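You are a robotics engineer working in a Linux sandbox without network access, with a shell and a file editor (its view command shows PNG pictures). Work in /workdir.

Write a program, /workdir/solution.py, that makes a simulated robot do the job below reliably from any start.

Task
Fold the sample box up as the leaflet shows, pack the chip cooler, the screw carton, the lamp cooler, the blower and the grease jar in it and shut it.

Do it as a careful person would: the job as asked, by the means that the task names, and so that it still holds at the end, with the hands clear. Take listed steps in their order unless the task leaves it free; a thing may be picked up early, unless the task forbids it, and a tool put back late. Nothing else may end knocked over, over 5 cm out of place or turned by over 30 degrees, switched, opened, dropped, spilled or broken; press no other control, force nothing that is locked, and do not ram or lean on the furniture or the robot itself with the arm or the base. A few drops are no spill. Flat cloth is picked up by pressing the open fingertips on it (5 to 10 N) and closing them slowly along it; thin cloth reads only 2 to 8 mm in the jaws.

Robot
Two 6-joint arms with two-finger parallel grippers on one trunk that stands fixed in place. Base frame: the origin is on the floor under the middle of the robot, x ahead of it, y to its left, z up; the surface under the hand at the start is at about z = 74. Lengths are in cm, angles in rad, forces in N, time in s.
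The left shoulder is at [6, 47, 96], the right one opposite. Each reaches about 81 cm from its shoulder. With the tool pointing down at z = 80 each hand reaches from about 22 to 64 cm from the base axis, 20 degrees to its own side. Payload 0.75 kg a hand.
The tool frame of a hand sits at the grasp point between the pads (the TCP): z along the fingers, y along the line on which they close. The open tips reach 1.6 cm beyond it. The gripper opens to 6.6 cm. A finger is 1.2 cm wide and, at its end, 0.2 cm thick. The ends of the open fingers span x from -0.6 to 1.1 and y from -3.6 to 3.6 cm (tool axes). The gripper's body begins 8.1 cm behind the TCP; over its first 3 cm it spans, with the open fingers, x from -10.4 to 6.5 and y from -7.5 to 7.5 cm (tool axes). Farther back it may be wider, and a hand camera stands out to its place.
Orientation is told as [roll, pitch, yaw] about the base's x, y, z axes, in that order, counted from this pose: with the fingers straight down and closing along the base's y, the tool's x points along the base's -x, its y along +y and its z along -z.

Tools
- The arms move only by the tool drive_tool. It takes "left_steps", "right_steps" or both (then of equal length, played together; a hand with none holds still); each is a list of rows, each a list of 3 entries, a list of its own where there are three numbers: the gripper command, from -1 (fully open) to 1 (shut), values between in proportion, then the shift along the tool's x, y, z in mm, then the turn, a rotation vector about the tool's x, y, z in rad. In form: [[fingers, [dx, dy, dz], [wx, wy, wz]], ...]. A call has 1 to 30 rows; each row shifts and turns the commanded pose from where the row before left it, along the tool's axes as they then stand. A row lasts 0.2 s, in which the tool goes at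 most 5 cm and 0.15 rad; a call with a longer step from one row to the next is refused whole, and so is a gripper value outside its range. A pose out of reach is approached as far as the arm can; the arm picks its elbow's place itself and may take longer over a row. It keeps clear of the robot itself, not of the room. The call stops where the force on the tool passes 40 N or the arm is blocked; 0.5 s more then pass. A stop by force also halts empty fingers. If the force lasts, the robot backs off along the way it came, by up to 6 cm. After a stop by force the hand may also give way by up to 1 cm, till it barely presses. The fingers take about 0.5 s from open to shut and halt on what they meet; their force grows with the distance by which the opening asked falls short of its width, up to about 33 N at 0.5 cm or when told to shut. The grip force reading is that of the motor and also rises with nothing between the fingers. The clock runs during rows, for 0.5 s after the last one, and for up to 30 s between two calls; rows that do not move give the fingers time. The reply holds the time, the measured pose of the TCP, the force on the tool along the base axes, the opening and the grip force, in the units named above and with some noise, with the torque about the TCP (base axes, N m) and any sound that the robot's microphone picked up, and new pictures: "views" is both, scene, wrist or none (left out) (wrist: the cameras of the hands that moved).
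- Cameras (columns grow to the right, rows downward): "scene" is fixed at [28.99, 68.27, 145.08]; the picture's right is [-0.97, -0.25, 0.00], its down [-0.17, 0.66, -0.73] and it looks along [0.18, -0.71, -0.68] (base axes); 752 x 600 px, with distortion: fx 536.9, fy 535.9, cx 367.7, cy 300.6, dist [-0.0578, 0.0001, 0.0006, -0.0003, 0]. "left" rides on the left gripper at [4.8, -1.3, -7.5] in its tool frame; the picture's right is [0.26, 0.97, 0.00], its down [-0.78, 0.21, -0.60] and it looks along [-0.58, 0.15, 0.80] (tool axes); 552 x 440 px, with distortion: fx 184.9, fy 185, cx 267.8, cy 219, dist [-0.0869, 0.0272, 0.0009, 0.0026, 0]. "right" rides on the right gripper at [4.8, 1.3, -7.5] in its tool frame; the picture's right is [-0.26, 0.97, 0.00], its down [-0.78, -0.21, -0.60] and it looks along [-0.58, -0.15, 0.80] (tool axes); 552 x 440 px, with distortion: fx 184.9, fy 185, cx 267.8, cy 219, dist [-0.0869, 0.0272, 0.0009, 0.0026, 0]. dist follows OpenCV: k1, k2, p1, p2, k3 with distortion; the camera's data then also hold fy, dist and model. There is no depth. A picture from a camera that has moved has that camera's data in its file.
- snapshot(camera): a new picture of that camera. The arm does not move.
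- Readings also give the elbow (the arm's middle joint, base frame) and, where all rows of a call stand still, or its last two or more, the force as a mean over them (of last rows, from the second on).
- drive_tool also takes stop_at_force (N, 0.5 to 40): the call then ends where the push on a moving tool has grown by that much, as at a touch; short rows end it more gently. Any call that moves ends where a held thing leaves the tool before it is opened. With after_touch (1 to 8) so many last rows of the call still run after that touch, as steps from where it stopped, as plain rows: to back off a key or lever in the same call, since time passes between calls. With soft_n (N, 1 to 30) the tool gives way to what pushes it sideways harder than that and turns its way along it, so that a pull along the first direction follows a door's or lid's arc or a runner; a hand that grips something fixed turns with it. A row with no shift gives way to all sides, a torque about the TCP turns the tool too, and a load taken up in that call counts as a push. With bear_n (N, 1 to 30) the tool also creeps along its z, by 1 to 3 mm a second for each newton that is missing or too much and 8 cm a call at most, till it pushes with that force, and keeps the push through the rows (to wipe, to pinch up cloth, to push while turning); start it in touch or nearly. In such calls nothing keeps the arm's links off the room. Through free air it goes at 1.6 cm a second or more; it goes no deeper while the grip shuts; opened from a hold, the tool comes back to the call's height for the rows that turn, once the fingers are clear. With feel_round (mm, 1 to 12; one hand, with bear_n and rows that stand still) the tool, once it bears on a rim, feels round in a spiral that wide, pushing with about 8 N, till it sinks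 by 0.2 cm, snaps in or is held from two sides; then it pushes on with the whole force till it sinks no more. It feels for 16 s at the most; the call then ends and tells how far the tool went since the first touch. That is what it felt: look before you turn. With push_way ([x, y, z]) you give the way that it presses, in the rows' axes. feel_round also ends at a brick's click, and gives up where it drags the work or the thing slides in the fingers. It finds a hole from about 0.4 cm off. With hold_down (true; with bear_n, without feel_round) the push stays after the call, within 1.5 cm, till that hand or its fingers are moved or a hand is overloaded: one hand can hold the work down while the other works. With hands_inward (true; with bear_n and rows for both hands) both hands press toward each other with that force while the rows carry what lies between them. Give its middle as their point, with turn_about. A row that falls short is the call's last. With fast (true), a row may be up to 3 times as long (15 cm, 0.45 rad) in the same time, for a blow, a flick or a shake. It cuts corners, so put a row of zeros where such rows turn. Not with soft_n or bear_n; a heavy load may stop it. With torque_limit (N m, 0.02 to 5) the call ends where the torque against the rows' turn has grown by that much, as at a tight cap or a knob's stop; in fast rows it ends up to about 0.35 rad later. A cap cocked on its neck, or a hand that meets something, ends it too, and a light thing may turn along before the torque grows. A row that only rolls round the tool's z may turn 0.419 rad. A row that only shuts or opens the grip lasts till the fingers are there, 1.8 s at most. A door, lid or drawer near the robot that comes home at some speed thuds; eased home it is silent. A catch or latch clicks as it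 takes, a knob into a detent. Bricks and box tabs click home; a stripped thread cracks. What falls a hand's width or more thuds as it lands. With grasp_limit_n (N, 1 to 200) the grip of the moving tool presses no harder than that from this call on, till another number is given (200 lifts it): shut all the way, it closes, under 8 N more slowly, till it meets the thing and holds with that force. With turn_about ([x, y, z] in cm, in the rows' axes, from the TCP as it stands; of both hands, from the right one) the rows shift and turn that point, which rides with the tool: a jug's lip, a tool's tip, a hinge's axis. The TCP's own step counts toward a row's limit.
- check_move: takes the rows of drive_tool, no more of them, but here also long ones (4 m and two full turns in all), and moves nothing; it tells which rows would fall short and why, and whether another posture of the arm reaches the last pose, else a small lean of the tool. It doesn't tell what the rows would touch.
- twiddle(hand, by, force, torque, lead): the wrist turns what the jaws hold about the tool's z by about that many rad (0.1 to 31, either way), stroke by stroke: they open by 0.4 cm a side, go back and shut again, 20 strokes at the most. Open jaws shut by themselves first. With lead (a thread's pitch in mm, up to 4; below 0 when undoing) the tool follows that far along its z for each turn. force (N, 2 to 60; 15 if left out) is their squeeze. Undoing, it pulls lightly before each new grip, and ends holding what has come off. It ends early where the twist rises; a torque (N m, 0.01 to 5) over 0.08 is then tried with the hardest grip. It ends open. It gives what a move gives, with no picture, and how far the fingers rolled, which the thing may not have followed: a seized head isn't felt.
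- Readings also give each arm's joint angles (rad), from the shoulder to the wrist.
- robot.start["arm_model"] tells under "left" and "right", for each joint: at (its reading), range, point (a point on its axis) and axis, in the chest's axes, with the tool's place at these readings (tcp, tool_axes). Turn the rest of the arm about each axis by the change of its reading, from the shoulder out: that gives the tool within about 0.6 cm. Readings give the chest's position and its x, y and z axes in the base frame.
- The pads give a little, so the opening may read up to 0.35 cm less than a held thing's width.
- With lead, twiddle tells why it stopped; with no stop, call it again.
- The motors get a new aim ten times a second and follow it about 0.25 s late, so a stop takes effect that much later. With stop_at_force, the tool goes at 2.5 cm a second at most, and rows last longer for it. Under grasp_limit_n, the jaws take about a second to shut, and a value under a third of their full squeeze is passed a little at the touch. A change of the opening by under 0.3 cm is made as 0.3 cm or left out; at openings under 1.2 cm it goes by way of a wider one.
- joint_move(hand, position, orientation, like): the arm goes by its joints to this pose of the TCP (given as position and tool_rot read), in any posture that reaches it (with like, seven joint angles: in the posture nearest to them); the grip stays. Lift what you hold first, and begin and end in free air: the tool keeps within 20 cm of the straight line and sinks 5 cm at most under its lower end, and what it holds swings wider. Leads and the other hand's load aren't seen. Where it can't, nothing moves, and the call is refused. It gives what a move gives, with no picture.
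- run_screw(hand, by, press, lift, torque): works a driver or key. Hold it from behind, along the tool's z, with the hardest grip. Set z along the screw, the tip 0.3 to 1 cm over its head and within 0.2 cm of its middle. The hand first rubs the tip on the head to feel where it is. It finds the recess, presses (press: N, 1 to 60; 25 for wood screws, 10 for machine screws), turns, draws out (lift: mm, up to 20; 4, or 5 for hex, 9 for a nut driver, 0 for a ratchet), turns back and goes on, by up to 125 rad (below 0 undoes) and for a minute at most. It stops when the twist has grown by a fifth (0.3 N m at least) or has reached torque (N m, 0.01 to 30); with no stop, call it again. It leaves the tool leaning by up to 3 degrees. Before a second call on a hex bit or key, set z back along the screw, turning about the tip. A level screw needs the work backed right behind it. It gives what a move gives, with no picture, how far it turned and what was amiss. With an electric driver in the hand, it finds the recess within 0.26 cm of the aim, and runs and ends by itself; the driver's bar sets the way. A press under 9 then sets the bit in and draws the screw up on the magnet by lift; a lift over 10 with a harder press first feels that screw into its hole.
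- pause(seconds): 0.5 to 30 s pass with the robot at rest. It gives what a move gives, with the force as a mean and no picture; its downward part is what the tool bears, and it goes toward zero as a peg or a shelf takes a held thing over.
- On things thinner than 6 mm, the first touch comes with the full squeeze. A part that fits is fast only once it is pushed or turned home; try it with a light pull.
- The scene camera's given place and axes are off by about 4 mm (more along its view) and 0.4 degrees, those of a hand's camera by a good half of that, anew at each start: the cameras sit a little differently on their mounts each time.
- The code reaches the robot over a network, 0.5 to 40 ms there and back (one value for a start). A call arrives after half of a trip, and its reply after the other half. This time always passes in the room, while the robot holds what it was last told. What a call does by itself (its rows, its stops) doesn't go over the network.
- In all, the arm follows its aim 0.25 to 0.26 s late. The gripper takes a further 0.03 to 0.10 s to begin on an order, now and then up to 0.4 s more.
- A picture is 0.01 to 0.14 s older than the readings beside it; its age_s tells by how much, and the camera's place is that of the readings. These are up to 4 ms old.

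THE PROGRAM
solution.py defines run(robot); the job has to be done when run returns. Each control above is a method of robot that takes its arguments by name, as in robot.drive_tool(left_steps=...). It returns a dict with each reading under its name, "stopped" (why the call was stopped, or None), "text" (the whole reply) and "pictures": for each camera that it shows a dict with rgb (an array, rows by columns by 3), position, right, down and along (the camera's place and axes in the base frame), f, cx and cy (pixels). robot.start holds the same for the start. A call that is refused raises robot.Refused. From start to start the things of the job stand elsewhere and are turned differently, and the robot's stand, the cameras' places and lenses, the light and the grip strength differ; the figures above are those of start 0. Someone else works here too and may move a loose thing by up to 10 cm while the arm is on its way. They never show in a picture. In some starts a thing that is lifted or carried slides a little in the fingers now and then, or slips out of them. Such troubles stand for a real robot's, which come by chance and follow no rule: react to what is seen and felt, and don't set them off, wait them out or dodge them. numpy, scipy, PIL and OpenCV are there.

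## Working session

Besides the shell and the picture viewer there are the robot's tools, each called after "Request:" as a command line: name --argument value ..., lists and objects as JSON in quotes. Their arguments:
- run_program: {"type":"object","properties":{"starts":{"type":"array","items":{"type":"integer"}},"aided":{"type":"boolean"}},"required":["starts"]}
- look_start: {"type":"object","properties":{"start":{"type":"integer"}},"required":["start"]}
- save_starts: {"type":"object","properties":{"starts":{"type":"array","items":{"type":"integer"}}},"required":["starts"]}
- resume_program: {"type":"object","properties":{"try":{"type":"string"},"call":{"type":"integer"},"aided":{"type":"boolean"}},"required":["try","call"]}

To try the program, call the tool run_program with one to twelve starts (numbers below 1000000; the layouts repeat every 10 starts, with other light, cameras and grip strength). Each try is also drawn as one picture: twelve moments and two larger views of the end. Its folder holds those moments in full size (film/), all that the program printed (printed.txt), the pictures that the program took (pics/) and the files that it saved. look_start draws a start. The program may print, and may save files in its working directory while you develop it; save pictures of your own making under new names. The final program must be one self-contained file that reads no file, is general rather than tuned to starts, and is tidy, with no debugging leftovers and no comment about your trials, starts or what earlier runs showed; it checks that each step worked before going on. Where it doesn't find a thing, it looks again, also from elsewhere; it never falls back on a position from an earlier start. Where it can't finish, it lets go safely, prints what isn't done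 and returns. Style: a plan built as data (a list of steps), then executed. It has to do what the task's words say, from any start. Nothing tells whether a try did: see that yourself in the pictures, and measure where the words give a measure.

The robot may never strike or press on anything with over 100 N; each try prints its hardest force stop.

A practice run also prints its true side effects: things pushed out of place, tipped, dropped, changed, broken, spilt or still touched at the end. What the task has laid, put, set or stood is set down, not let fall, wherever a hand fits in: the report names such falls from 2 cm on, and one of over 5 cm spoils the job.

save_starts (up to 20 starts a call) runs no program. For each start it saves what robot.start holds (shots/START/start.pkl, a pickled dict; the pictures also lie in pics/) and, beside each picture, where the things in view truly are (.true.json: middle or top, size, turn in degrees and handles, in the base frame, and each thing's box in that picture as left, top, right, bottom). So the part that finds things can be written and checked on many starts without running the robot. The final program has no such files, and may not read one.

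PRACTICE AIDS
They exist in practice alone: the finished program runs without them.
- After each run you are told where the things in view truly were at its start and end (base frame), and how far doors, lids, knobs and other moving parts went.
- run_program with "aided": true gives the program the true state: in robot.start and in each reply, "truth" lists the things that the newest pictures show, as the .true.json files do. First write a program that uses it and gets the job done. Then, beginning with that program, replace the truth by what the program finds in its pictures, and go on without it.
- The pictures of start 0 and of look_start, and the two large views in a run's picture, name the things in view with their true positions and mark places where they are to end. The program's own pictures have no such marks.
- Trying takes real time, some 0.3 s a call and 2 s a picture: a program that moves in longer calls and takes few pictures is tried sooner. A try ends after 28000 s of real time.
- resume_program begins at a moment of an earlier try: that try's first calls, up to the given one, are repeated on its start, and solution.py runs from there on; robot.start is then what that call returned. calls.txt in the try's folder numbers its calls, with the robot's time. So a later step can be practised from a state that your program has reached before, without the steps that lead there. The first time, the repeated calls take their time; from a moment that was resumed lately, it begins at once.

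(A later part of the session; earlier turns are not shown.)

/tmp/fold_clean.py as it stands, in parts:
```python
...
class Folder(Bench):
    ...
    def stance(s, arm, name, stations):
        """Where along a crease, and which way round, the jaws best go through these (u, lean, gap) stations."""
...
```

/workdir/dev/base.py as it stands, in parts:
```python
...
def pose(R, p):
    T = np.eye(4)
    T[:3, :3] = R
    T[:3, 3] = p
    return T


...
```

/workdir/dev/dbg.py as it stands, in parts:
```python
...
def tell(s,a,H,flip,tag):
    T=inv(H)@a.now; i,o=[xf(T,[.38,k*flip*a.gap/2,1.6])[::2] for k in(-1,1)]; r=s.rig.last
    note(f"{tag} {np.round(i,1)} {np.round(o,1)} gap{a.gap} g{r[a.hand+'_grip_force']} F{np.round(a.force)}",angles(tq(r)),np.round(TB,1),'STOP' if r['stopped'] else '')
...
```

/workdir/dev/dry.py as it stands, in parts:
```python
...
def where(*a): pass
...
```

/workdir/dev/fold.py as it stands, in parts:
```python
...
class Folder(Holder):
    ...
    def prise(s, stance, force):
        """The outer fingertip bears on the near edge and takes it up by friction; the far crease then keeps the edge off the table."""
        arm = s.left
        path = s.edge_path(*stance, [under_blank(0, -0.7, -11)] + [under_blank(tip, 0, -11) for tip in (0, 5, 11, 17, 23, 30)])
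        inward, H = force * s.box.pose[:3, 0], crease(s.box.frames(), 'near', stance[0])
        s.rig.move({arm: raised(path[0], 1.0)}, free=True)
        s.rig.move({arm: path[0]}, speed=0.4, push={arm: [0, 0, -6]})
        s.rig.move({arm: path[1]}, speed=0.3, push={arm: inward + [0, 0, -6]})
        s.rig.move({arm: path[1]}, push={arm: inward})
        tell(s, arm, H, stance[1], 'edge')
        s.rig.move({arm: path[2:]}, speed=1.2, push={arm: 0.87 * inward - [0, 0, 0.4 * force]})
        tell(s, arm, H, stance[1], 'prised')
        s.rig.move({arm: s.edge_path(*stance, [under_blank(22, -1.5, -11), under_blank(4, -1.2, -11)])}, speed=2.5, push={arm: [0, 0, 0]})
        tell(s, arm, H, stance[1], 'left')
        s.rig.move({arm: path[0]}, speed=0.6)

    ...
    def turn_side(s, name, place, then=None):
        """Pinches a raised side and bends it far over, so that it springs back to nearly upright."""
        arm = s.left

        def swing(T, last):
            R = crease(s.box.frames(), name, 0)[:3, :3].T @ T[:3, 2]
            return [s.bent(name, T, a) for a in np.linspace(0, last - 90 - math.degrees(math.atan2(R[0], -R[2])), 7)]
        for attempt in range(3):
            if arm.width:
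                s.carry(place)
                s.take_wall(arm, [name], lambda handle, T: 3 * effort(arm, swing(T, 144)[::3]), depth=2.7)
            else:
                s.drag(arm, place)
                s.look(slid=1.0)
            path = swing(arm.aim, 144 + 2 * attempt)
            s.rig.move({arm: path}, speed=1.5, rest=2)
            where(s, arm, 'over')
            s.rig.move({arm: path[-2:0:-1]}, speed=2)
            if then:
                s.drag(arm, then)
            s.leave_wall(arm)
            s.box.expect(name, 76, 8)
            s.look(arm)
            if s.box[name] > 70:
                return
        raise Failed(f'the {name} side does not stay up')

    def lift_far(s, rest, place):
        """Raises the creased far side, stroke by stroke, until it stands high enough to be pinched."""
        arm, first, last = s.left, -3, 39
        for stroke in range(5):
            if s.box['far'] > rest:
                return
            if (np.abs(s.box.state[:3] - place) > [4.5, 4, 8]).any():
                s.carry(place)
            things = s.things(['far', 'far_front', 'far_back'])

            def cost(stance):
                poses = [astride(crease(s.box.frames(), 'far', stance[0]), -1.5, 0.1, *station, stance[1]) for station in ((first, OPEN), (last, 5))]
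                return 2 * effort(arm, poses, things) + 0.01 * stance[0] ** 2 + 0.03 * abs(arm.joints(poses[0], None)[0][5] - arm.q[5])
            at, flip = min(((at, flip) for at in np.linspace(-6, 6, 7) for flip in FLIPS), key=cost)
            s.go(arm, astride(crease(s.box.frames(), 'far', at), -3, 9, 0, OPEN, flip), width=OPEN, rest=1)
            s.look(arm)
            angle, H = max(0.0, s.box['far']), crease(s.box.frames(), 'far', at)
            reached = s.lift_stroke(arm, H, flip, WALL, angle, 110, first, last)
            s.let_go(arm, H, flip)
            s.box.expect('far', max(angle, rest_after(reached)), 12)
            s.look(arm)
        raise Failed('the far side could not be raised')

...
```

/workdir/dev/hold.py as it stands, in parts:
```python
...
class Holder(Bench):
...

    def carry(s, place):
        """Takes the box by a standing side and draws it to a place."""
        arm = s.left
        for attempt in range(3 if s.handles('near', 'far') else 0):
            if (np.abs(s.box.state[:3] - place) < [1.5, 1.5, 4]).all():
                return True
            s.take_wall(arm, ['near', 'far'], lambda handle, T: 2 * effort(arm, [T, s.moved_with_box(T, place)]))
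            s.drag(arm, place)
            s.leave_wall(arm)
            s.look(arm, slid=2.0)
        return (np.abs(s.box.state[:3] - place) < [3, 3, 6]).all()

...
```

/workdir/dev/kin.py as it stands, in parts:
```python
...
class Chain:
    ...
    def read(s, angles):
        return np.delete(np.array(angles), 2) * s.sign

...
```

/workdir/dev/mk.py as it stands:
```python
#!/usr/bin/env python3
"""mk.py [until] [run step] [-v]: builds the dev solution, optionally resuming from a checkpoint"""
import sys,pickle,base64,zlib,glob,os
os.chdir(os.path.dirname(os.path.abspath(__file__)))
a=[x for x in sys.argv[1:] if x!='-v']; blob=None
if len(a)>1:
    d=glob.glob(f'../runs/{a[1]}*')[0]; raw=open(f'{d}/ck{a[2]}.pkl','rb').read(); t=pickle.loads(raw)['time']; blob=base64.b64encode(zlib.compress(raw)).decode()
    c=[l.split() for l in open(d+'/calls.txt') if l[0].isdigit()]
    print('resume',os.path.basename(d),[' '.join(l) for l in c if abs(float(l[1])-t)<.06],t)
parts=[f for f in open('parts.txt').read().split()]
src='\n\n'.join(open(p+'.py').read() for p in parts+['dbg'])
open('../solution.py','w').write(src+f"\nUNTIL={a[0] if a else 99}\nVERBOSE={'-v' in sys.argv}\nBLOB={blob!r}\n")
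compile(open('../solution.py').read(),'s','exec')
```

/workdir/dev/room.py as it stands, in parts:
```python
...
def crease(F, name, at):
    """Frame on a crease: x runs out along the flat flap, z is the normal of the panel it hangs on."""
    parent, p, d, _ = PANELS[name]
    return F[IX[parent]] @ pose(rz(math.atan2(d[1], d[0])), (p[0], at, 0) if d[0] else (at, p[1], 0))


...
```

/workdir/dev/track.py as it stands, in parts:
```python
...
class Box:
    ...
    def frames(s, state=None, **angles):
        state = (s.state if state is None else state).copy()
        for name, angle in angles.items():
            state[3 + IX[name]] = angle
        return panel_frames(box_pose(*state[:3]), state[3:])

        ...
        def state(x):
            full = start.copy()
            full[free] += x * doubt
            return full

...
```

Request:
run_program --starts '[2,5,6,7]' --aided true

```text
start 2: the program ran to its end; ended at 143 s after 69 calls; force stops 0; side effects: sample box left side is still touched; picture: runs/085_start2/film.png
truly, at the start (base frame, cm): sample box middle [45.5, 3.9, 74.1], turned 0.0 degrees; chip cooler middle [34.9, -27.6, 75.2], turned -71.0 degrees; sample box inside top [45.5, 4.0, 74.3], turned 0.0 degrees; screw carton middle [46.1, -31.2, 75.1], turned -122.0 degrees; lamp cooler middle [48.9, -22.2, 75.2], turned -76.0 degrees; blower middle [59.6, -18.5, 75.0], turned -126.0 degrees; grease jar middle [57.7, -33.8, 75.4], turned -109.0 degrees; sample box left side middle [32.8, 3.9, 74.1], turned to 0.0 degrees (shut 90.0, open 0.0); sample box left back ear middle [32.9, 15.1, 74.1], turned to 0.0 degrees (shut 90.0, open 0.0); sample box left front ear middle [32.8, -7.4, 74.1], turned to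 -0.0 degrees (shut 90.0, open 0.0); sample box back wall middle [45.6, 15.1, 74.1], turned to -0.0 degrees (shut 90.0, open 0.0); sample box front wall middle [45.5, -7.4, 74.1], turned to -0.0 degrees (shut 90.0, open 0.0); sample box wall top middle [45.5, -10.3, 74.1], turned to -0.0 degrees (shut 90.0, open 0.0); sample box inner wall middle [45.5, -13.1, 74.1], turned to -0.0 degrees (shut 90.0, open 0.0); sample box left lid wing middle [33.9, 26.1, 74.1], turned to 0.0 degrees (shut 90.0, open 0.0); sample box right side middle [58.2, 3.8, 74.1], turned to 0.0 degrees (shut 90.0, open 0.0)
truly, at the end (base frame, cm): sample box middle [45.7, 3.9, 74.4], turned 0.0 degrees; chip cooler middle [34.9, -27.6, 75.2], turned -71.0 degrees; sample box inside top [45.7, 4.0, 74.6], turned 0.0 degrees; screw carton middle [46.1, -31.2, 75.1], turned -122.0 degrees; lamp cooler middle [48.9, -22.2, 75.2], turned -76.0 degrees; blower middle [59.6, -18.5, 75.0], turned -126.0 degrees; grease jar middle [57.7, -33.8, 75.4], turned -109.0 degrees; sample box left side middle [34.8, 3.9, 77.1], turned to 71.2 degrees (shut 90.0, open 0.0); sample box left back ear middle [34.9, 15.1, 77.1], turned to -0.0 degrees (shut 90.0, open 0.0); sample box right front ear middle [58.3, -7.5, 74.7], turned to 1.1 degrees (shut 90.0, open 0.0); sample box right side middle [58.4, 3.8, 74.6], turned to 10.7 degrees (shut 90.0, open 0.0); sample box left front ear middle [34.8, -7.3, 77.1], turned to 0.1 degrees (shut 90.0, open 0.0); sample box back wall middle [45.8, 15.1, 74.4], turned to 0.2 degrees (shut 90.0, open 0.0); sample box front wall middle [45.7, -7.4, 74.5], turned to 0.9 degrees (shut 90.0, open 0.0); sample box wall top middle [45.7, -10.3, 74.5], turned to -0.0 degrees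 (shut 90.0, open 0.0); sample box inner wall middle [45.7, -13.1, 74.6], turned to -0.0 degrees (shut 90.0, open 0.0)
truly, parts that move: sample box left side turns from 90 (shut) to 0 (open) degrees: 0 at the start, 0 to 71.2 on the way, 71.2 at the end; sample box left back ear turns from 90 (shut) to 0 (open) degrees: 0 at the start, 0 to 0 on the way, -0 at the end; sample box left front ear turns from 90 (shut) to 0 (open) degrees: -0 at the start, -0 to 0.1 on the way, 0.1 at the end; sample box back wall turns from 90 (shut) to 0 (open) degrees: -0 at the start, -0 to 6.8 on the way, 0.2 at the end; sample box front wall turns from 90 (shut) to 0 (open) degrees: -0 at the start, -0 to 2.8 on the way, 0.9 at the end; sample box wall top turns from 90 (shut) to 0 (open) degrees: -0 at the start, -0 to -0 on the way, -0 at the end; sample box inner wall turns from 90 (shut) to 0 (open) degrees: -0 at the start, -0 to -0 on the way, -0 at the end; sample box left lid wing turns from 90 (shut) to 0 (open) degrees: 0 at the start, 0 to 0 on the way, 0 at the end

start 5: the program ran to its end; ended at 139 s after 73 calls; force stops 0; side effects: sample box left side is still touched; picture: runs/085_start5/film.png
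truly, at the start (base frame, cm): sample box middle [44.3, 5.5, 74.1], turned -1.0 degrees; chip cooler middle [40.8, -25.3, 75.2], turned -91.0 degrees; sample box inside top [44.3, 5.7, 74.3], turned -1.0 degrees; screw carton middle [49.3, -33.8, 75.1], turned -88.0 degrees; lamp cooler middle [49.5, -19.9, 75.2], turned -71.0 degrees; blower middle [60.0, -19.5, 75.0], turned -92.0 degrees; grease jar middle [48.3, -26.9, 75.4], turned -87.0 degrees; sample box left side middle [31.6, 5.6, 74.1], turned to 0.0 degrees (shut 90.0, open 0.0); sample box left front ear middle [31.5, -5.6, 74.1], turned to -0.0 degrees (shut 90.0, open 0.0); sample box left back ear middle [31.8, 16.8, 74.1], turned to 0.0 degrees (shut 90.0, open 0.0); sample box inner wall middle [44.1, -11.5, 74.1], turned to -0.0 degrees (shut 90.0, open 0.0); sample box front wall middle [44.2, -5.7, 74.1], turned to -0.0 degrees (shut 90.0, open 0.0); sample box back wall middle [44.5, 16.7, 74.1], turned to -0.0 degrees (shut 90.0, open 0.0); sample box wall top middle [44.2, -8.6, 74.1], turned to -0.0 degrees (shut 90.0, open 0.0); sample box right side middle [57.0, 5.3, 74.1], turned to 0.0 degrees (shut 90.0, open 0.0); sample box left lid wing middle [32.9, 27.9, 74.1], turned to 0.0 degrees (shut 90.0, open 0.0)
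truly, at the end (base frame, cm): sample box middle [44.4, 5.4, 74.6], turned -1.0 degrees; chip cooler middle [40.8, -25.3, 75.2], turned -91.0 degrees; sample box inside top [44.4, 5.6, 74.7], turned -1.0 degrees; screw carton middle [49.3, -33.8, 75.1], turned -88.0 degrees; lamp cooler middle [49.5, -19.9, 75.2], turned -71.0 degrees; blower middle [60.0, -19.5, 75.0], turned -92.0 degrees; grease jar middle [48.3, -26.9, 75.4], turned -87.0 degrees; sample box left side middle [33.5, 5.5, 77.4], turned to 69.8 degrees (shut 90.0, open 0.0); sample box left back ear middle [33.6, 16.7, 77.4], turned to -0.0 degrees (shut 90.0, open 0.0); sample box right front ear middle [56.9, -6.0, 74.6], turned to 1.3 degrees (shut 90.0, open 0.0); sample box right side middle [57.1, 5.3, 74.6], turned to 11.0 degrees (shut 90.0, open 0.0); sample box left front ear middle [33.3, -5.7, 77.4], turned to 0.2 degrees (shut 90.0, open 0.0); sample box back wall middle [44.5, 16.6, 74.6], turned to -0.3 degrees (shut 90.0, open 0.0); sample box front wall middle [44.3, -5.8, 74.6], turned to 1.0 degrees (shut 90.0, open 0.0); sample box wall top middle [44.2, -8.7, 74.6], turned to -0.0 degrees (shut 90.0, open 0.0); sample box inner wall middle [44.2, -11.6, 74.7], turned to -0.0 degrees (shut 90.0, open 0.0)
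truly, parts that move: sample box left side turns from 90 (shut) to 0 (open) degrees: 0 at the start, 0 to 69.8 on the way, 69.8 at the end; sample box left front ear turns from 90 (shut) to 0 (open) degrees: -0 at the start, -0 to 0.2 on the way, 0.2 at the end; sample box left back ear turns from 90 (shut) to 0 (open) degrees: 0 at the start, 0 to 0 on the way, -0 at the end; sample box inner wall turns from 90 (shut) to 0 (open) degrees: -0 at the start, -0 to -0 on the way, -0 at the end; sample box front wall turns from 90 (shut) to 0 (open) degrees: -0 at the start, -0 to 2.9 on the way, 1 at the end; sample box back wall turns from 90 (shut) to 0 (open) degrees: -0 at the start, -0.3 to 6.3 on the way, -0.3 at the end; sample box wall top turns from 90 (shut) to 0 (open) degrees: -0 at the start, -0 to -0 on the way, -0 at the end; sample box right side turns from 90 (shut) to 0 (open) degrees: 0 at the start, 0 to 27.4 on the way, 11 at the end

start 6: the program ran to its end; ended at 141 s after 68 calls; force stops 0; side effects: sample box left side is still touched; picture: runs/085_start6/film.png
truly, at the start (base frame, cm): sample box middle [46.0, 6.7, 74.1], turned -11.0 degrees; chip cooler middle [38.1, -25.0, 75.2], turned -96.0 degrees; sample box inside top [46.1, 6.9, 74.3], turned -11.0 degrees; screw carton middle [50.5, -34.7, 75.1], turned -117.0 degrees; lamp cooler middle [48.2, -24.3, 75.2], turned -84.0 degrees; blower middle [61.3, -17.0, 75.0], turned -97.0 degrees; grease jar middle [57.6, -36.2, 75.4], turned -120.0 degrees; sample box left side middle [33.6, 9.2, 74.1], turned to 0.0 degrees (shut 90.0, open 0.0); sample box left front ear middle [31.4, -1.8, 74.1], turned to -0.0 degrees (shut 90.0, open 0.0); sample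 box front wall middle [43.8, -4.3, 74.1], turned to -0.0 degrees (shut 90.0, open 0.0); sample box wall top middle [43.3, -7.1, 74.1], turned to -0.0 degrees (shut 90.0, open 0.0); sample box inner wall middle [42.7, -9.9, 74.1], turned to -0.0 degrees (shut 90.0, open 0.0); sample box left back ear middle [35.8, 20.2, 74.1], turned to 0.0 degrees (shut 90.0, open 0.0); sample box back wall middle [48.3, 17.7, 74.1], turned to -0.0 degrees (shut 90.0, open 0.0); sample box right side middle [58.5, 4.2, 74.1], turned to 0.0 degrees (shut 90.0, open 0.0); sample box right front ear middle [56.3, -6.8, 74.1], turned to -0.0 degrees (shut 90.0, open 0.0)
truly, at the end (base frame, cm): sample box middle [46.1, 6.6, 74.6], turned -12.0 degrees; chip cooler middle [38.1, -25.0, 75.2], turned -96.0 degrees; sample box inside top [46.2, 6.8, 74.7], turned -12.0 degrees; screw carton middle [50.5, -34.7, 75.1], turned -117.0 degrees; lamp cooler middle [48.2, -24.3, 75.2], turned -84.0 degrees; blower middle [61.3, -17.0, 75.0], turned -97.0 degrees; grease jar middle [57.6, -36.2, 75.4], turned -120.0 degrees; sample box left side middle [35.4, 8.9, 77.4], turned to 69.0 degrees (shut 90.0, open 0.0); sample box left back ear middle [37.7, 19.9, 77.4], turned to -0.4 degrees (shut 90.0, open 0.0); sample box right front ear middle [56.1, -7.0, 74.6], turned to 1.3 degrees (shut 90.0, open 0.0); sample box right side middle [58.5, 4.0, 74.5], turned to 10.9 degrees (shut 90.0, open 0.0); sample box left front ear middle [33.0, -2.1, 77.4], turned to 0.1 degrees (shut 90.0, open 0.0); sample box back wall middle [48.5, 17.6, 74.6], turned to 0.0 degrees (shut 90.0, open 0.0); sample box front wall middle [43.8, -4.3, 74.6], turned to 1.0 degrees (shut 90.0, open 0.0); sample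 box wall top middle [43.2, -7.2, 74.7], turned to -0.0 degrees (shut 90.0, open 0.0); sample box inner wall middle [42.6, -9.9, 74.7], turned to -0.0 degrees (shut 90.0, open 0.0)
truly, parts that move: sample box left side turns from 90 (shut) to 0 (open) degrees: 0 at the start, 0 to 69 on the way, 69 at the end; sample box left front ear turns from 90 (shut) to 0 (open) degrees: -0 at the start, -0 to 0.1 on the way, 0.1 at the end; sample box front wall turns from 90 (shut) to 0 (open) degrees: -0 at the start, -0 to 2.8 on the way, 1 at the end; sample box wall top turns from 90 (shut) to 0 (open) degrees: -0 at the start, -0 to -0 on the way, -0 at the end; sample box inner wall turns from 90 (shut) to 0 (open) degrees: -0 at the start, -0 to -0 on the way, -0 at the end; sample box left back ear turns from 90 (shut) to 0 (open) degrees: 0 at the start, -0.4 to 0 on the way, -0.4 at the end; sample box back wall turns from 90 (shut) to 0 (open) degrees: -0 at the start, -0 to 6.3 on the way, 0 at the end; sample box right side turns from 90 (shut) to 0 (open) degrees: 0 at the start, 0 to 27.2 on the way, 10.9 at the end

start 7: the program ran to its end; ended at 151 s after 70 calls; force stops 0; side effects: sample box left side is still touched; picture: runs/085_start7/film.png
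truly, at the start (base frame, cm): sample box middle [47.7, 5.3, 74.1], turned -3.0 degrees; chip cooler middle [38.0, -20.7, 75.2], turned -107.0 degrees; sample box inside top [47.7, 5.5, 74.3], turned -3.0 degrees; screw carton middle [40.5, -32.7, 75.1], turned -101.0 degrees; lamp cooler middle [49.4, -21.7, 75.2], turned -74.0 degrees; blower middle [57.9, -20.9, 75.0], turned -125.0 degrees; grease jar middle [64.0, -30.4, 75.4], turned -112.0 degrees; sample box left side middle [35.0, 6.0, 74.1], turned to 0.0 degrees (shut 90.0, open 0.0); sample box left back ear middle [35.6, 17.2, 74.1], turned to 0.0 degrees (shut 90.0, open 0.0); sample box left front ear middle [34.4, -5.2, 74.1], turned to -0.0 degrees (shut 90.0, open 0.0); sample box back wall middle [48.3, 16.5, 74.1], turned to -0.0 degrees (shut 90.0, open 0.0); sample box front wall middle [47.1, -5.9, 74.1], turned to -0.0 degrees (shut 90.0, open 0.0); sample box left lid wing middle [37.3, 28.2, 74.1], turned to 0.0 degrees (shut 90.0, open 0.0); sample box wall top middle [46.9, -8.8, 74.1], turned to -0.0 degrees (shut 90.0, open 0.0); sample box inner wall middle [46.8, -11.6, 74.1], turned to -0.0 degrees (shut 90.0, open 0.0); sample box lid middle [48.9, 27.2, 74.1], turned to 0.0 degrees (shut 90.0, open 0.0)
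truly, at the end (base frame, cm): sample box middle [47.7, 5.4, 74.3], turned -4.0 degrees; chip cooler middle [38.0, -20.7, 75.2], turned -107.0 degrees; sample box inside top [47.7, 5.6, 74.4], turned -4.0 degrees; screw carton middle [40.5, -32.7, 75.1], turned -101.0 degrees; lamp cooler middle [49.4, -21.7, 75.2], turned -74.0 degrees; blower middle [57.9, -20.9, 75.0], turned -125.0 degrees; grease jar middle [64.0, -30.4, 75.4], turned -112.0 degrees; sample box left side middle [36.8, 6.1, 76.9], turned to 72.2 degrees (shut 90.0, open 0.0); sample box left back ear middle [37.6, 17.3, 76.8], turned to 0.0 degrees (shut 90.0, open 0.0); sample box right front ear middle [59.6, -6.7, 74.7], turned to 1.2 degrees (shut 90.0, open 0.0); sample box right side middle [60.4, 4.6, 74.6], turned to 10.4 degrees (shut 90.0, open 0.0); sample box left front ear middle [36.1, -5.1, 76.9], turned to 0.0 degrees (shut 90.0, open 0.0); sample box back wall middle [48.4, 16.6, 74.3], turned to 0.3 degrees (shut 90.0, open 0.0); sample box front wall middle [47.0, -5.8, 74.4], turned to 0.9 degrees (shut 90.0, open 0.0); sample box wall top middle [46.8, -8.7, 74.5], turned to -0.0 degrees (shut 90.0, open 0.0); sample box inner wall middle [46.6, -11.5, 74.5], turned to -0.0 degrees (shut 90.0, open 0.0)
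truly, parts that move: sample box left side turns from 90 (shut) to 0 (open) degrees: 0 at the start, 0 to 72.2 on the way, 72.2 at the end; sample box left back ear turns from 90 (shut) to 0 (open) degrees: 0 at the start, 0 to 0 on the way, 0 at the end; sample box left front ear turns from 90 (shut) to 0 (open) degrees: -0 at the start, -0 to -0 on the way, 0 at the end; sample box back wall turns from 90 (shut) to 0 (open) degrees: -0 at the start, -0 to 7.1 on the way, 0.3 at the end; sample box front wall turns from 90 (shut) to 0 (open) degrees: -0 at the start, -0 to 2.7 on the way, 0.9 at the end; sample box left lid wing turns from 90 (shut) to 0 (open) degrees: 0 at the start, 0 to 0 on the way, 0 at the end; sample box wall top turns from 90 (shut) to 0 (open) degrees: -0 at the start, -0 to -0 on the way, -0 at the end; sample box inner wall turns from 90 (shut) to 0 (open) degrees: -0 at the start, -0 to -0 on the way, -0 at the end
```

```bash
cd /workdir/dev; for k in 2 5 6 7; do ./n 085_start$k | sed -n '/take_blank/,$p' | grep -v "look\|press" | head -17; done
```

```text
107 == 2 take_blank ((41, 9, -22), (44, 21, 4))
107 stance (3, -1) 2.1
121 held r tip[11.7 -6.8 0.4] err[0.1 0.2 -0.] gap0.0 g25.2 F[9. 6. 11.] [45.5 3.9 0.] 
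126 edge [-1.4 1.2] [5.1 0.] gap6.6 g0.1 F[-11. 7. 7.] [45.5 3.8 0.] 
129 prised [-4.6 13.7] [1.9 12.4] gap6.6 g0.5 F[-7. 3. -6.] n5 f27 fF1 F2 K6 [46.8 3.8 0.] 
131 left [-0.3 3.1] [6.2 1.8] gap6.6 g0.1 F[3. -3. 4.] fF1 [45.5 3.9 -1.] 
136 scooped l tip[-8.8 2.9 10.8] err[-0.1 -0.1 -0.] gap6.6 g0.1 F[-3. 1. -9.] o14/75.56 n3 f23 fF1 F3 K5 [46.4 3.9 0.] 
139 pinch l tip[-9.8 3.1 10.4] err[0.5 0.1 0.2] gap0.21 g33.4 F[12. -18. -4.] o15/75.55 n18 f25 fF1 F3 K7 [46.5 3.9 -1.] 
104 == 2 take_blank ((41, 9, -22), (44, 21, 4))
104 stance (3, -1) 2.1
118 held r tip[11.6 -6.9 0.4] err[0. 0.1 -0.1] gap0.0 g18.3 F[0. 1. 12.] [44.3 5.5 -1.] 
122 edge [-1.4 1.] [5.1 -0.2] gap6.59 g0.2 F[-10. 9. 3.] [44.3 5.5 -1.] 
126 prised [-4.6 13.7] [1.9 12.5] gap6.59 g0.0 F[-5. -2. -6.] n5 f27 fF2 F2 K4 [45.6 5.3 0.] 
128 left [-0.1 2.9] [6.3 1.6] gap6.59 g0.1 F[0. 2. 5.] fF1 [44.3 5.5 -1.] 
133 scooped l tip[-9. 2.8 10.7] err[-0.3 -0.2 -0.1] gap6.59 g0.0 F[-3. -1. -8.] o14/75.55 n3 f23 fF1 F3 K5 [45.2 5.5 -1.] 
135 pinch l tip[-9.6 3.1 10.4] err[0.6 0.1 0.1] gap0.26 g25.2 F[15. -15. -5.] o15/75.58 n16 f26 fF1 F3 K6 [45.4 5.6 -1.] 
105 == 2 take_blank ((41, 9, -22), (44, 21, 4))
105 stance (3, -1) 2.2
119 held r tip[11.7 -6.9 0.4] err[0.1 0.1 0.] gap0.0 g19.4 F[3. 0. 12.] [46. 6.7 -11.] 
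124 edge [-1.3 1.1] [5.2 -0.1] gap6.6 g0.1 F[-16. 16. 6.] [46. 6.7 -11.] 
127 prised [-4.5 13.8] [1.9 12.5] gap6.6 g0.1 F[-7. 2. -6.] n5 f27 fF2 F2 K4 [47.2 6.3 -11.] 
129 left [-0.3 3.1] [6.1 1.9] gap6.6 g0.1 F[3. -2. 6.] fF1 [46. 6.7 -11.] 
134 scooped l tip[-8.8 2.8 10.9] err[-0.1 -0.2 0.1] gap6.6 g0.1 F[-4. 2. -8.] o14/75.79 n3 f23 fF1 F3 K5 [47. 6.6 -12.] 
137 pinch l tip[-9.8 3.2 10.3] err[0.5 0.2 0.1] gap0.28 g24.9 F[16. -17. -5.] o15/75.78 n15 f26 fF1 F3 K6 [47.1 6.7 -12.] 
116 == 2 take_blank ((41, 9, -22), (44, 21, 4))
116 stance (3, -1) 2.1
129 held r tip[11.6 -6.9 0.4] err[0. 0.1 -0.] gap0.0 g24.8 F[2. 2. 14.] [47.7 5.3 -3.] 
134 edge [-1.4 1.2] [5.1 -0.] gap6.6 g0.5 F[-17. 17. 7.] [47.7 5.3 -3.] 
137 prised [-5.4 13.9] [1.1 12.6] gap6.6 g0.1 F[-1. 0. -8.] [47.7 5.3 -3.] 
139 left [-0.3 3.] [6.2 1.8] gap6.6 g0.0 F[2. -3. 4.] [47.7 5.3 -3.] 
144 scooped l tip[-8.9 2.6 10.7] err[-0.2 -0.4 -0.1] gap6.6 g0.0 F[-2. 1. -8.] o17/75.62 n4 f22 F2 K5 [48.6 5.4 -4.] 
146 pinch l tip[-9.7 3. 10.4] err[0.5 0. 0.1] gap0.23 g32.2 F[16. -17. -5.] o16/75.64 n18 f25 fF1 F3 K7 [48.8 5.4 -4.] 
```

```bash
cd /workdir/dev; python3 - <<'E'
f=open('fold.py').read()
f=f.replace("""        inward, H = force * s.box.pose[:3, 0], crease(s.box.frames(), 'near', stance[0])
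""","""        inward = force * s.box.pose[:3, 0]
""").replace("        tell(s, arm, H, stance[1], 'edge')\n","").replace("        tell(s, arm, H, stance[1], 'prised')\n","        where(s, arm, 'prised')\n").replace("        tell(s, arm, H, stance[1], 'left')\n","")
f=f.replace("takes it up by friction; the far crease then keeps the edge off the table.","takes it up by friction, which loosens the far crease.")
f=f.replace("""            if (np.abs(s.box.state[:3] - place) > [4.5, 4, 8]).any():
                s.carry(place)
""","""            s.carry(place, [4.5, 4, 8])
""").replace("""                s.carry(place)
                s.take_wall""","""                s.carry(place, [2.5, 3, 6])
                s.take_wall""")
open('fold.py','w').write(f)
h=open('hold.py').read()
h=h.replace("def carry(s, place):","def carry(s, place, slack=(1.5, 1.5, 4)):").replace("if (np.abs(s.box.state[:3] - place) < [1.5, 1.5, 4]).all():","if (np.abs(s.box.state[:3] - place) < slack).all():")
open('hold.py','w').write(h)
E
cat > sm <<'E'
#!/usr/bin/env python3
"""sm RUN: one line a start: time of each step, stops, failure"""
import sys,glob,re
for d in sorted(glob.glob(f'/workdir/runs/{sys.argv[1]}*')):
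    L=open(d+'/notes.txt').read().splitlines(); out=[]; steps=[(i,l) for i,l in enumerate(L) if ' == ' in l]
    for (i,l),(j,m) in zip(steps,steps[1:]+[(len(L),L[-1])]):
        st=sum('STOP row' in x or 'STOP stopped' in x for x in L[i:j] if 'left the tool' not in x)
        out.append(f"{l.split()[2]}:{int(m.split()[0])-int(l.split()[0])}"+'!'*st)
    p=open(d+'/printed.txt').read().strip().splitlines()
    print(d.split('/')[-1],' '.join(out[2:]),p[-1][:90] if p else '')
E
chmod +x sm; ./mk.py 99
```

```text
(no output)
```

Request:
run_program --starts '[4,8,9,1]' --aided true

```text
start 4: the program ran to its end; ended at 596 s after 365 calls; force stops 2, the hardest at 47 N; side effects: none; picture: runs/086_start4/film.png
truly, at the start (base frame, cm): sample box middle [41.3, 7.0, 74.1], turned -9.0 degrees; chip cooler middle [37.5, -23.6, 75.2], turned -95.0 degrees; sample box inside top [41.3, 7.2, 74.3], turned -9.0 degrees; screw carton middle [36.5, -35.3, 75.1], turned -85.0 degrees; lamp cooler middle [48.1, -20.3, 75.2], turned -67.0 degrees; blower middle [55.9, -26.2, 75.0], turned -68.0 degrees; grease jar middle [48.8, -33.4, 75.4], turned -93.0 degrees; sample box left side middle [28.7, 8.9, 74.1], turned to 0.0 degrees (shut 90.0, open 0.0); sample box front wall middle [39.6, -4.1, 74.1], turned to -0.0 degrees (shut 90.0, open 0.0); sample box left front ear middle [27.0, -2.2, 74.1], turned to -0.0 degrees (shut 90.0, open 0.0); sample box wall top middle [39.1, -7.0, 74.1], turned to -0.0 degrees (shut 90.0, open 0.0); sample box inner wall middle [38.7, -9.8, 74.1], turned to -0.0 degrees (shut 90.0, open 0.0); sample box back wall middle [43.0, 18.1, 74.1], turned to -0.0 degrees (shut 90.0, open 0.0); sample box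 left back ear middle [30.5, 20.0, 74.1], turned to 0.0 degrees (shut 90.0, open 0.0); sample box right side middle [53.9, 5.0, 74.1], turned to 0.0 degrees (shut 90.0, open 0.0); sample box right front ear middle [52.1, -6.1, 74.1], turned to -0.0 degrees (shut 90.0, open 0.0)
truly, at the end (base frame, cm): sample box middle [41.2, 0.6, 74.2], turned -18.0 degrees; chip cooler middle [37.5, -23.6, 75.2], turned -95.0 degrees; sample box inside top [41.3, 0.7, 74.3], turned -18.0 degrees; screw carton middle [36.5, -35.3, 75.1], turned -85.0 degrees; lamp cooler middle [48.1, -20.3, 75.2], turned -67.0 degrees; blower middle [55.9, -26.2, 75.0], turned -68.0 degrees; sample box inner wall middle [38.4, -8.5, 79.8], turned to 75.8 degrees (shut 90.0, open 0.0); sample box right front ear middle [46.3, -10.0, 77.4], turned to 85.0 degrees (shut 90.0, open 0.0); sample box left front ear middle [31.0, -5.2, 77.4], turned to 85.0 degrees (shut 90.0, open 0.0); sample box wall top middle [37.7, -10.7, 78.6], turned to 30.0 degrees (shut 90.0, open 0.0); sample box left side middle [30.9, 3.8, 76.6], turned to 75.1 degrees (shut 90.0, open 0.0); sample box front wall middle [38.2, -9.2, 76.2], turned to 52.9 degrees (shut 90.0, open 0.0); sample box right side middle [51.5, -2.7, 76.6], turned to 75.1 degrees (shut 90.0, open 0.0); sample box right back ear middle [51.6, 6.4, 77.3], turned to 82.6 degrees (shut 90.0, open 0.0); sample box left back ear middle [34.4, 14.5, 76.6], turned to 1.1 degrees (shut 90.0, open 0.0); sample box back wall middle [44.6, 11.3, 74.2], turned to -0.1 degrees (shut 90.0, open 0.0)
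truly, parts that move: sample box left side turns from 90 (shut) to 0 (open) degrees: 0 at the start, 0 to 138.7 on the way, 75.1 at the end; sample box front wall turns from 90 (shut) to 0 (open) degrees: -0 at the start, -0 to 93.2 on the way, 52.9 at the end; sample box left front ear turns from 90 (shut) to 0 (open) degrees: -0 at the start, -4.8 to 162.2 on the way, 85 at the end; sample box wall top turns from 90 (shut) to 0 (open) degrees: -0 at the start, -0.1 to 58.8 on the way, 30 at the end; sample box inner wall turns from 90 (shut) to 0 (open) degrees: -0 at the start, -0 to 132.2 on the way, 75.8 at the end; sample box back wall turns from 90 (shut) to 0 (open) degrees: -0 at the start, -3.2 to 7.7 on the way, -0.1 at the end; sample box left back ear turns from 90 (shut) to 0 (open) degrees: 0 at the start, -4.4 to 6.7 on the way, 1.1 at the end; sample box right side turns from 90 (shut) to 0 (open) degrees: 0 at the start, 0 to 138.5 on the way, 75.1 at the end
FAILED the tabs of the front wall did not click

start 8: the program ran to its end; ended at 315 s after 188 calls; force stops 0; side effects: none; picture: runs/086_start8/film.png
truly, at the start (base frame, cm): sample box middle [43.1, 4.1, 74.1], turned -23.0 degrees; chip cooler middle [35.2, -19.4, 75.2], turned -79.0 degrees; sample box inside top [43.1, 4.2, 74.3], turned -23.0 degrees; screw carton middle [37.5, -32.5, 75.1], turned -84.0 degrees; lamp cooler middle [45.8, -23.9, 75.2], turned -129.0 degrees; blower middle [62.5, -19.5, 75.0], turned -63.0 degrees; grease jar middle [51.0, -33.5, 75.4], turned -76.0 degrees; sample box front wall middle [38.7, -6.3, 74.1], turned to -0.0 degrees (shut 90.0, open 0.0); sample box left side middle [31.4, 9.0, 74.1], turned to 0.0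 degrees (shut 90.0, open 0.0); sample box left front ear middle [27.0, -1.3, 74.1], turned to -0.0 degrees (shut 90.0, open 0.0); sample box wall top middle [37.6, -8.9, 74.1], turned to -0.0 degrees (shut 90.0, open 0.0); sample box inner wall middle [36.5, -11.5, 74.1], turned to -0.0 degrees (shut 90.0, open 0.0); sample box back wall middle [47.5, 14.4, 74.1], turned to -0.0 degrees (shut 90.0, open 0.0); sample box left back ear middle [35.7, 19.3, 74.1], turned to 0.0 degrees (shut 90.0, open 0.0); sample box right side middle [54.8, -0.9, 74.1], turned to 0.0 degrees (shut 90.0, open 0.0); sample box right front ear middle [50.4, -11.2, 74.1], turned to -0.0 degrees (shut 90.0, open 0.0)
truly, at the end (base frame, cm): sample box middle [37.3, 22.8, 74.2], turned 4.0 degrees; chip cooler middle [35.2, -19.4, 75.2], turned -79.0 degrees; sample box inside top [37.2, 22.9, 74.3], turned 4.0 degrees; screw carton middle [37.5, -32.5, 75.1], turned -84.0 degrees; lamp cooler middle [45.8, -23.9, 75.2], turned -129.0 degrees; blower middle [62.5, -19.5, 75.0], turned -63.0 degrees; grease jar middle [51.0, -33.5, 75.4], turned -76.0 degrees; sample box right side middle [49.9, 23.7, 74.7], turned to 12.2 degrees (shut 90.0, open 0.0); sample box right front ear middle [50.7, 12.4, 74.7], turned to 0.4 degrees (shut 90.0, open 0.0); sample box right back ear middle [49.1, 34.8, 74.7], turned to 0.4 degrees (shut 90.0, open 0.0); sample box front wall middle [38.1, 11.6, 74.2], turned to 0.0 degrees (shut 90.0, open 0.0); sample box back wall middle [36.5, 34.0, 74.2], turned to 0.0 degrees (shut 90.0, open 0.0); sample box wall top middle [38.3, 8.7, 74.2], turned to -0.0 degrees (shut 90.0, open 0.0); sample box inner wall middle [38.5, 5.9, 74.2], turned to 0.0 degrees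 (shut 90.0, open 0.0); sample box left side middle [26.3, 22.0, 76.6], turned to 71.0 degrees (shut 90.0, open 0.0); sample box right lid wing middle [47.3, 45.8, 74.2], turned to 1.2 degrees (shut 90.0, open 0.0)
truly, parts that move: sample box front wall turns from 90 (shut) to 0 (open) degrees: -0 at the start, -0 to 2.2 on the way, 0 at the end; sample box left side turns from 90 (shut) to 0 (open) degrees: 0 at the start, 0 to 138.5 on the way, 71 at the end; sample box left front ear turns from 90 (shut) to 0 (open) degrees: -0 at the start, -4.3 to 0.1 on the way, -1 at the end; sample box wall top turns from 90 (shut) to 0 (open) degrees: -0 at the start, -0.1 to -0 on the way, -0 at the end; sample box inner wall turns from 90 (shut) to 0 (open) degrees: -0 at the start, -0.1 to -0 on the way, 0 at the end; sample box back wall turns from 90 (shut) to 0 (open) degrees: -0 at the start, -0.2 to 9.6 on the way, 0 at the end; sample box left back ear turns from 90 (shut) to 0 (open) degrees: 0 at the start, -4.3 to 0 on the way, -1 at the end; sample box right side turns from 90 (shut) to 0 (open) degrees: 0 at the start, 0 to 72.5 on the way, 12.2 at the end
FAILED the far side could not be raised

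start 9: the program ran to its end; ended at 518 s after 295 calls; force stops 2, the hardest at 46 N; side effects: none; picture: runs/086_start9/film.png
truly, at the start (base frame, cm): sample box middle [42.6, 2.2, 74.1], turned -15.0 degrees; chip cooler middle [37.8, -20.7, 75.2], turned -95.0 degrees; sample box inside top [42.7, 2.4, 74.3], turned -15.0 degrees; screw carton middle [33.6, -32.4, 75.1], turned -96.0 degrees; lamp cooler middle [48.7, -23.3, 75.2], turned -96.0 degrees; blower middle [58.6, -18.1, 75.0], turned -102.0 degrees; grease jar middle [48.9, -35.5, 75.4], turned -87.0 degrees; sample box left side middle [30.3, 5.5, 74.1], turned to 0.0 degrees (shut 90.0, open 0.0); sample box left back ear middle [33.3, 16.3, 74.1], turned to 0.0 degrees (shut 90.0, open 0.0); sample box left front ear middle [27.4, -5.3, 74.1], turned to -0.0 degrees (shut 90.0, open 0.0); sample box back wall middle [45.6, 13.0, 74.1], turned to -0.0 degrees (shut 90.0, open 0.0); sample box front wall middle [39.7, -8.6, 74.1], turned to -0.0 degrees (shut 90.0, open 0.0); sample box wall top middle [38.9, -11.4, 74.1], turned to -0.0 degrees (shut 90.0, open 0.0); sample box inner wall middle [38.2, -14.2, 74.1], turned to -0.0 degrees (shut 90.0, open 0.0); sample box right side middle [54.9, -1.1, 74.1], turned to 0.0 degrees (shut 90.0, open 0.0); sample box left lid wing middle [37.2, 26.7, 74.1], turned to 0.0 degrees (shut 90.0, open 0.0)
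truly, at the end (base frame, cm): sample box middle [41.1, 1.3, 74.2], turned -16.0 degrees; chip cooler middle [37.8, -20.7, 75.2], turned -95.0 degrees; sample box inside top [41.1, 1.4, 74.3], turned -16.0 degrees; screw carton middle [33.6, -32.4, 75.1], turned -96.0 degrees; blower middle [58.6, -18.1, 75.0], turned -102.0 degrees; grease jar middle [48.9, -35.5, 75.4], turned -87.0 degrees; sample box left front ear middle [31.1, -4.7, 77.3], turned to 85.1 degrees (shut 90.0, open 0.0); sample box inner wall middle [38.4, -7.8, 79.7], turned to 70.2 degrees (shut 90.0, open 0.0); sample box wall top middle [37.8, -10.1, 78.5], turned to 36.9 degrees (shut 90.0, open 0.0); sample box front wall middle [38.2, -8.6, 76.2], turned to 51.9 degrees (shut 90.0, open 0.0); sample box left side middle [30.8, 4.3, 76.6], turned to 76.4 degrees (shut 90.0, open 0.0); sample box right side middle [51.4, -1.7, 76.6], turned to 76.7 degrees (shut 90.0, open 0.0); sample box right back ear middle [51.2, 7.3, 77.3], turned to 83.8 degrees (shut 90.0, open 0.0); sample box left back ear middle [34.0, 15.0, 76.6], turned to 1.0 degrees (shut 90.0, open 0.0); sample box back wall middle [44.2, 12.0, 74.1], turned to -0.0 degrees (shut 90.0, open 0.0); sample box left lid wing middle [36.1, 25.9, 74.2], turned to 0.0 degrees (shut 90.0, open 0.0)
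truly, parts that move: sample box left side turns from 90 (shut) to 0 (open) degrees: 0 at the start, 0 to 138.4 on the way, 76.4 at the end; sample box left back ear turns from 90 (shut) to 0 (open) degrees: 0 at the start, -3.9 to 6.2 on the way, 1 at the end; sample box left front ear turns from 90 (shut) to 0 (open) degrees: -0 at the start, -4.4 to 161.4 on the way, 85.1 at the end; sample box back wall turns from 90 (shut) to 0 (open) degrees: -0 at the start, -1.8 to 7.5 on the way, -0 at the end; sample box front wall turns from 90 (shut) to 0 (open) degrees: -0 at the start, -0 to 91.9 on the way, 51.9 at the end; sample box wall top turns from 90 (shut) to 0 (open) degrees: -0 at the start, -0 to 70.2 on the way, 36.9 at the end; sample box inner wall turns from 90 (shut) to 0 (open) degrees: -0 at the start, -0 to 127.3 on the way, 70.2 at the end; sample box right side turns from 90 (shut) to 0 (open) degrees: 0 at the start, 0 to 138.5 on the way, 76.7 at the end
FAILED the tabs of the front wall did not click

start 1: the program ran to its end; ended at 542 s after 310 calls; force stops 2, the hardest at 42 N; side effects: none; picture: runs/086_start1/film.png
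truly, at the start (base frame, cm): sample box middle [42.0, 3.9, 74.1], turned 13.0 degrees; chip cooler middle [36.5, -21.9, 75.2], turned -65.0 degrees; sample box inside top [42.0, 4.0, 74.3], turned 13.0 degrees; screw carton middle [42.6, -34.2, 75.1], turned -107.0 degrees; lamp cooler middle [46.3, -25.4, 75.2], turned -98.0 degrees; blower middle [60.3, -19.6, 75.0], turned -125.0 degrees; grease jar middle [57.0, -35.9, 75.4], turned -105.0 degrees; sample box left side middle [29.6, 1.0, 74.1], turned to 0.0 degrees (shut 90.0, open 0.0); sample box left back ear middle [27.1, 11.9, 74.1], turned to 0.0 degrees (shut 90.0, open 0.0); sample box left front ear middle [32.1, -9.9, 74.1], turned to -0.0 degrees (shut 90.0, open 0.0); sample box back wall middle [39.5, 14.8, 74.1], turned to -0.0 degrees (shut 90.0, open 0.0); sample box front wall middle [44.5, -7.1, 74.1], turned to -0.0 degrees (shut 90.0, open 0.0); sample box wall top middle [45.2, -9.9, 74.1], turned to -0.0 degrees (shut 90.0, open 0.0); sample box left lid wing middle [25.6, 23.0, 74.1], turned to 0.0 degrees (shut 90.0, open 0.0); sample box inner wall middle [45.8, -12.6, 74.1], turned to -0.0 degrees (shut 90.0, open 0.0); sample box lid middle [37.1, 25.3, 74.1], turned to -0.0 degrees (shut 90.0, open 0.0)
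truly, at the end (base frame, cm): sample box middle [41.4, 2.0, 74.2], turned -13.0 degrees; chip cooler middle [36.5, -21.9, 75.2], turned -65.0 degrees; sample box inside top [41.5, 2.2, 74.3], turned -13.0 degrees; screw carton middle [42.6, -34.2, 75.1], turned -107.0 degrees; lamp cooler middle [46.3, -25.4, 75.2], turned -98.0 degrees; blower middle [60.3, -19.6, 75.0], turned -125.0 degrees; grease jar middle [57.0, -35.9, 75.4], turned -105.0 degrees; sample box left front ear middle [31.5, -4.4, 77.5], turned to 86.1 degrees (shut 90.0, open 0.0); sample box inner wall middle [39.1, -7.8, 80.3], turned to 79.0 degrees (shut 90.0, open 0.0); sample box right front ear middle [47.4, -8.2, 77.4], turned to 85.9 degrees (shut 90.0, open 0.0); sample box wall top middle [38.7, -9.6, 78.5], turned to 11.0 degrees (shut 90.0, open 0.0); sample box front wall middle [39.1, -8.0, 76.2], turned to 52.3 degrees (shut 90.0, open 0.0); sample box left side middle [30.8, 4.5, 76.6], turned to 71.9 degrees (shut 90.0, open 0.0); sample box right side middle [52.0, -0.5, 76.6], turned to 73.0 degrees (shut 90.0, open 0.0); sample box right back ear middle [51.4, 8.7, 77.4], turned to 81.0 degrees (shut 90.0, open 0.0); sample box left back ear middle [33.4, 15.4, 76.6], turned to 1.0 degrees (shut 90.0, open 0.0)
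truly, parts that move: sample box left side turns from 90 (shut) to 0 (open) degrees: 0 at the start, 0 to 138.2 on the way, 71.9 at the end; sample box left back ear turns from 90 (shut) to 0 (open) degrees: 0 at the start, -3.7 to 7.5 on the way, 1 at the end; sample box left front ear turns from 90 (shut) to 0 (open) degrees: -0 at the start, -3.8 to 161.7 on the way, 86.1 at the end; sample box back wall turns from 90 (shut) to 0 (open) degrees: -0 at the start, -1.7 to 8.3 on the way, -0 at the end; sample box front wall turns from 90 (shut) to 0 (open) degrees: -0 at the start, -0 to 92.1 on the way, 52.3 at the end; sample box wall top turns from 90 (shut) to 0 (open) degrees: -0 at the start, -0 to 26.2 on the way, 11 at the end; sample box left lid wing turns from 90 (shut) to 0 (open) degrees: 0 at the start, 0 to 0 on the way, 0 at the end; sample box inner wall turns from 90 (shut) to 0 (open) degrees: -0 at the start, -0 to 132.6 on the way, 79 at the end
FAILED the tabs of the front wall did not click
```

```bash
cd /workdir/dev; ./sm 086
```

```text
086_start1 2:36 3:25 4:13 5:22 6:18 7:19 8:70 9:75!! 10:12 11:44 12:41 13:52 FAILED the tabs of the front wall did not click
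086_start4 2:97 3:24 4:13 5:43 6:16 7:18 8:71 9:52!! 10:14 11:43 12:41 13:64 FAILED the tabs of the front wall did not click
086_start8 2:68 3:27 4:15 5:101 FAILED the far side could not be raised
086_start9 2:36 3:26 4:12 5:23 6:18 7:19 8:50 9:63!! 10:14 11:39 12:43 13:52 FAILED the tabs of the front wall did not click
```

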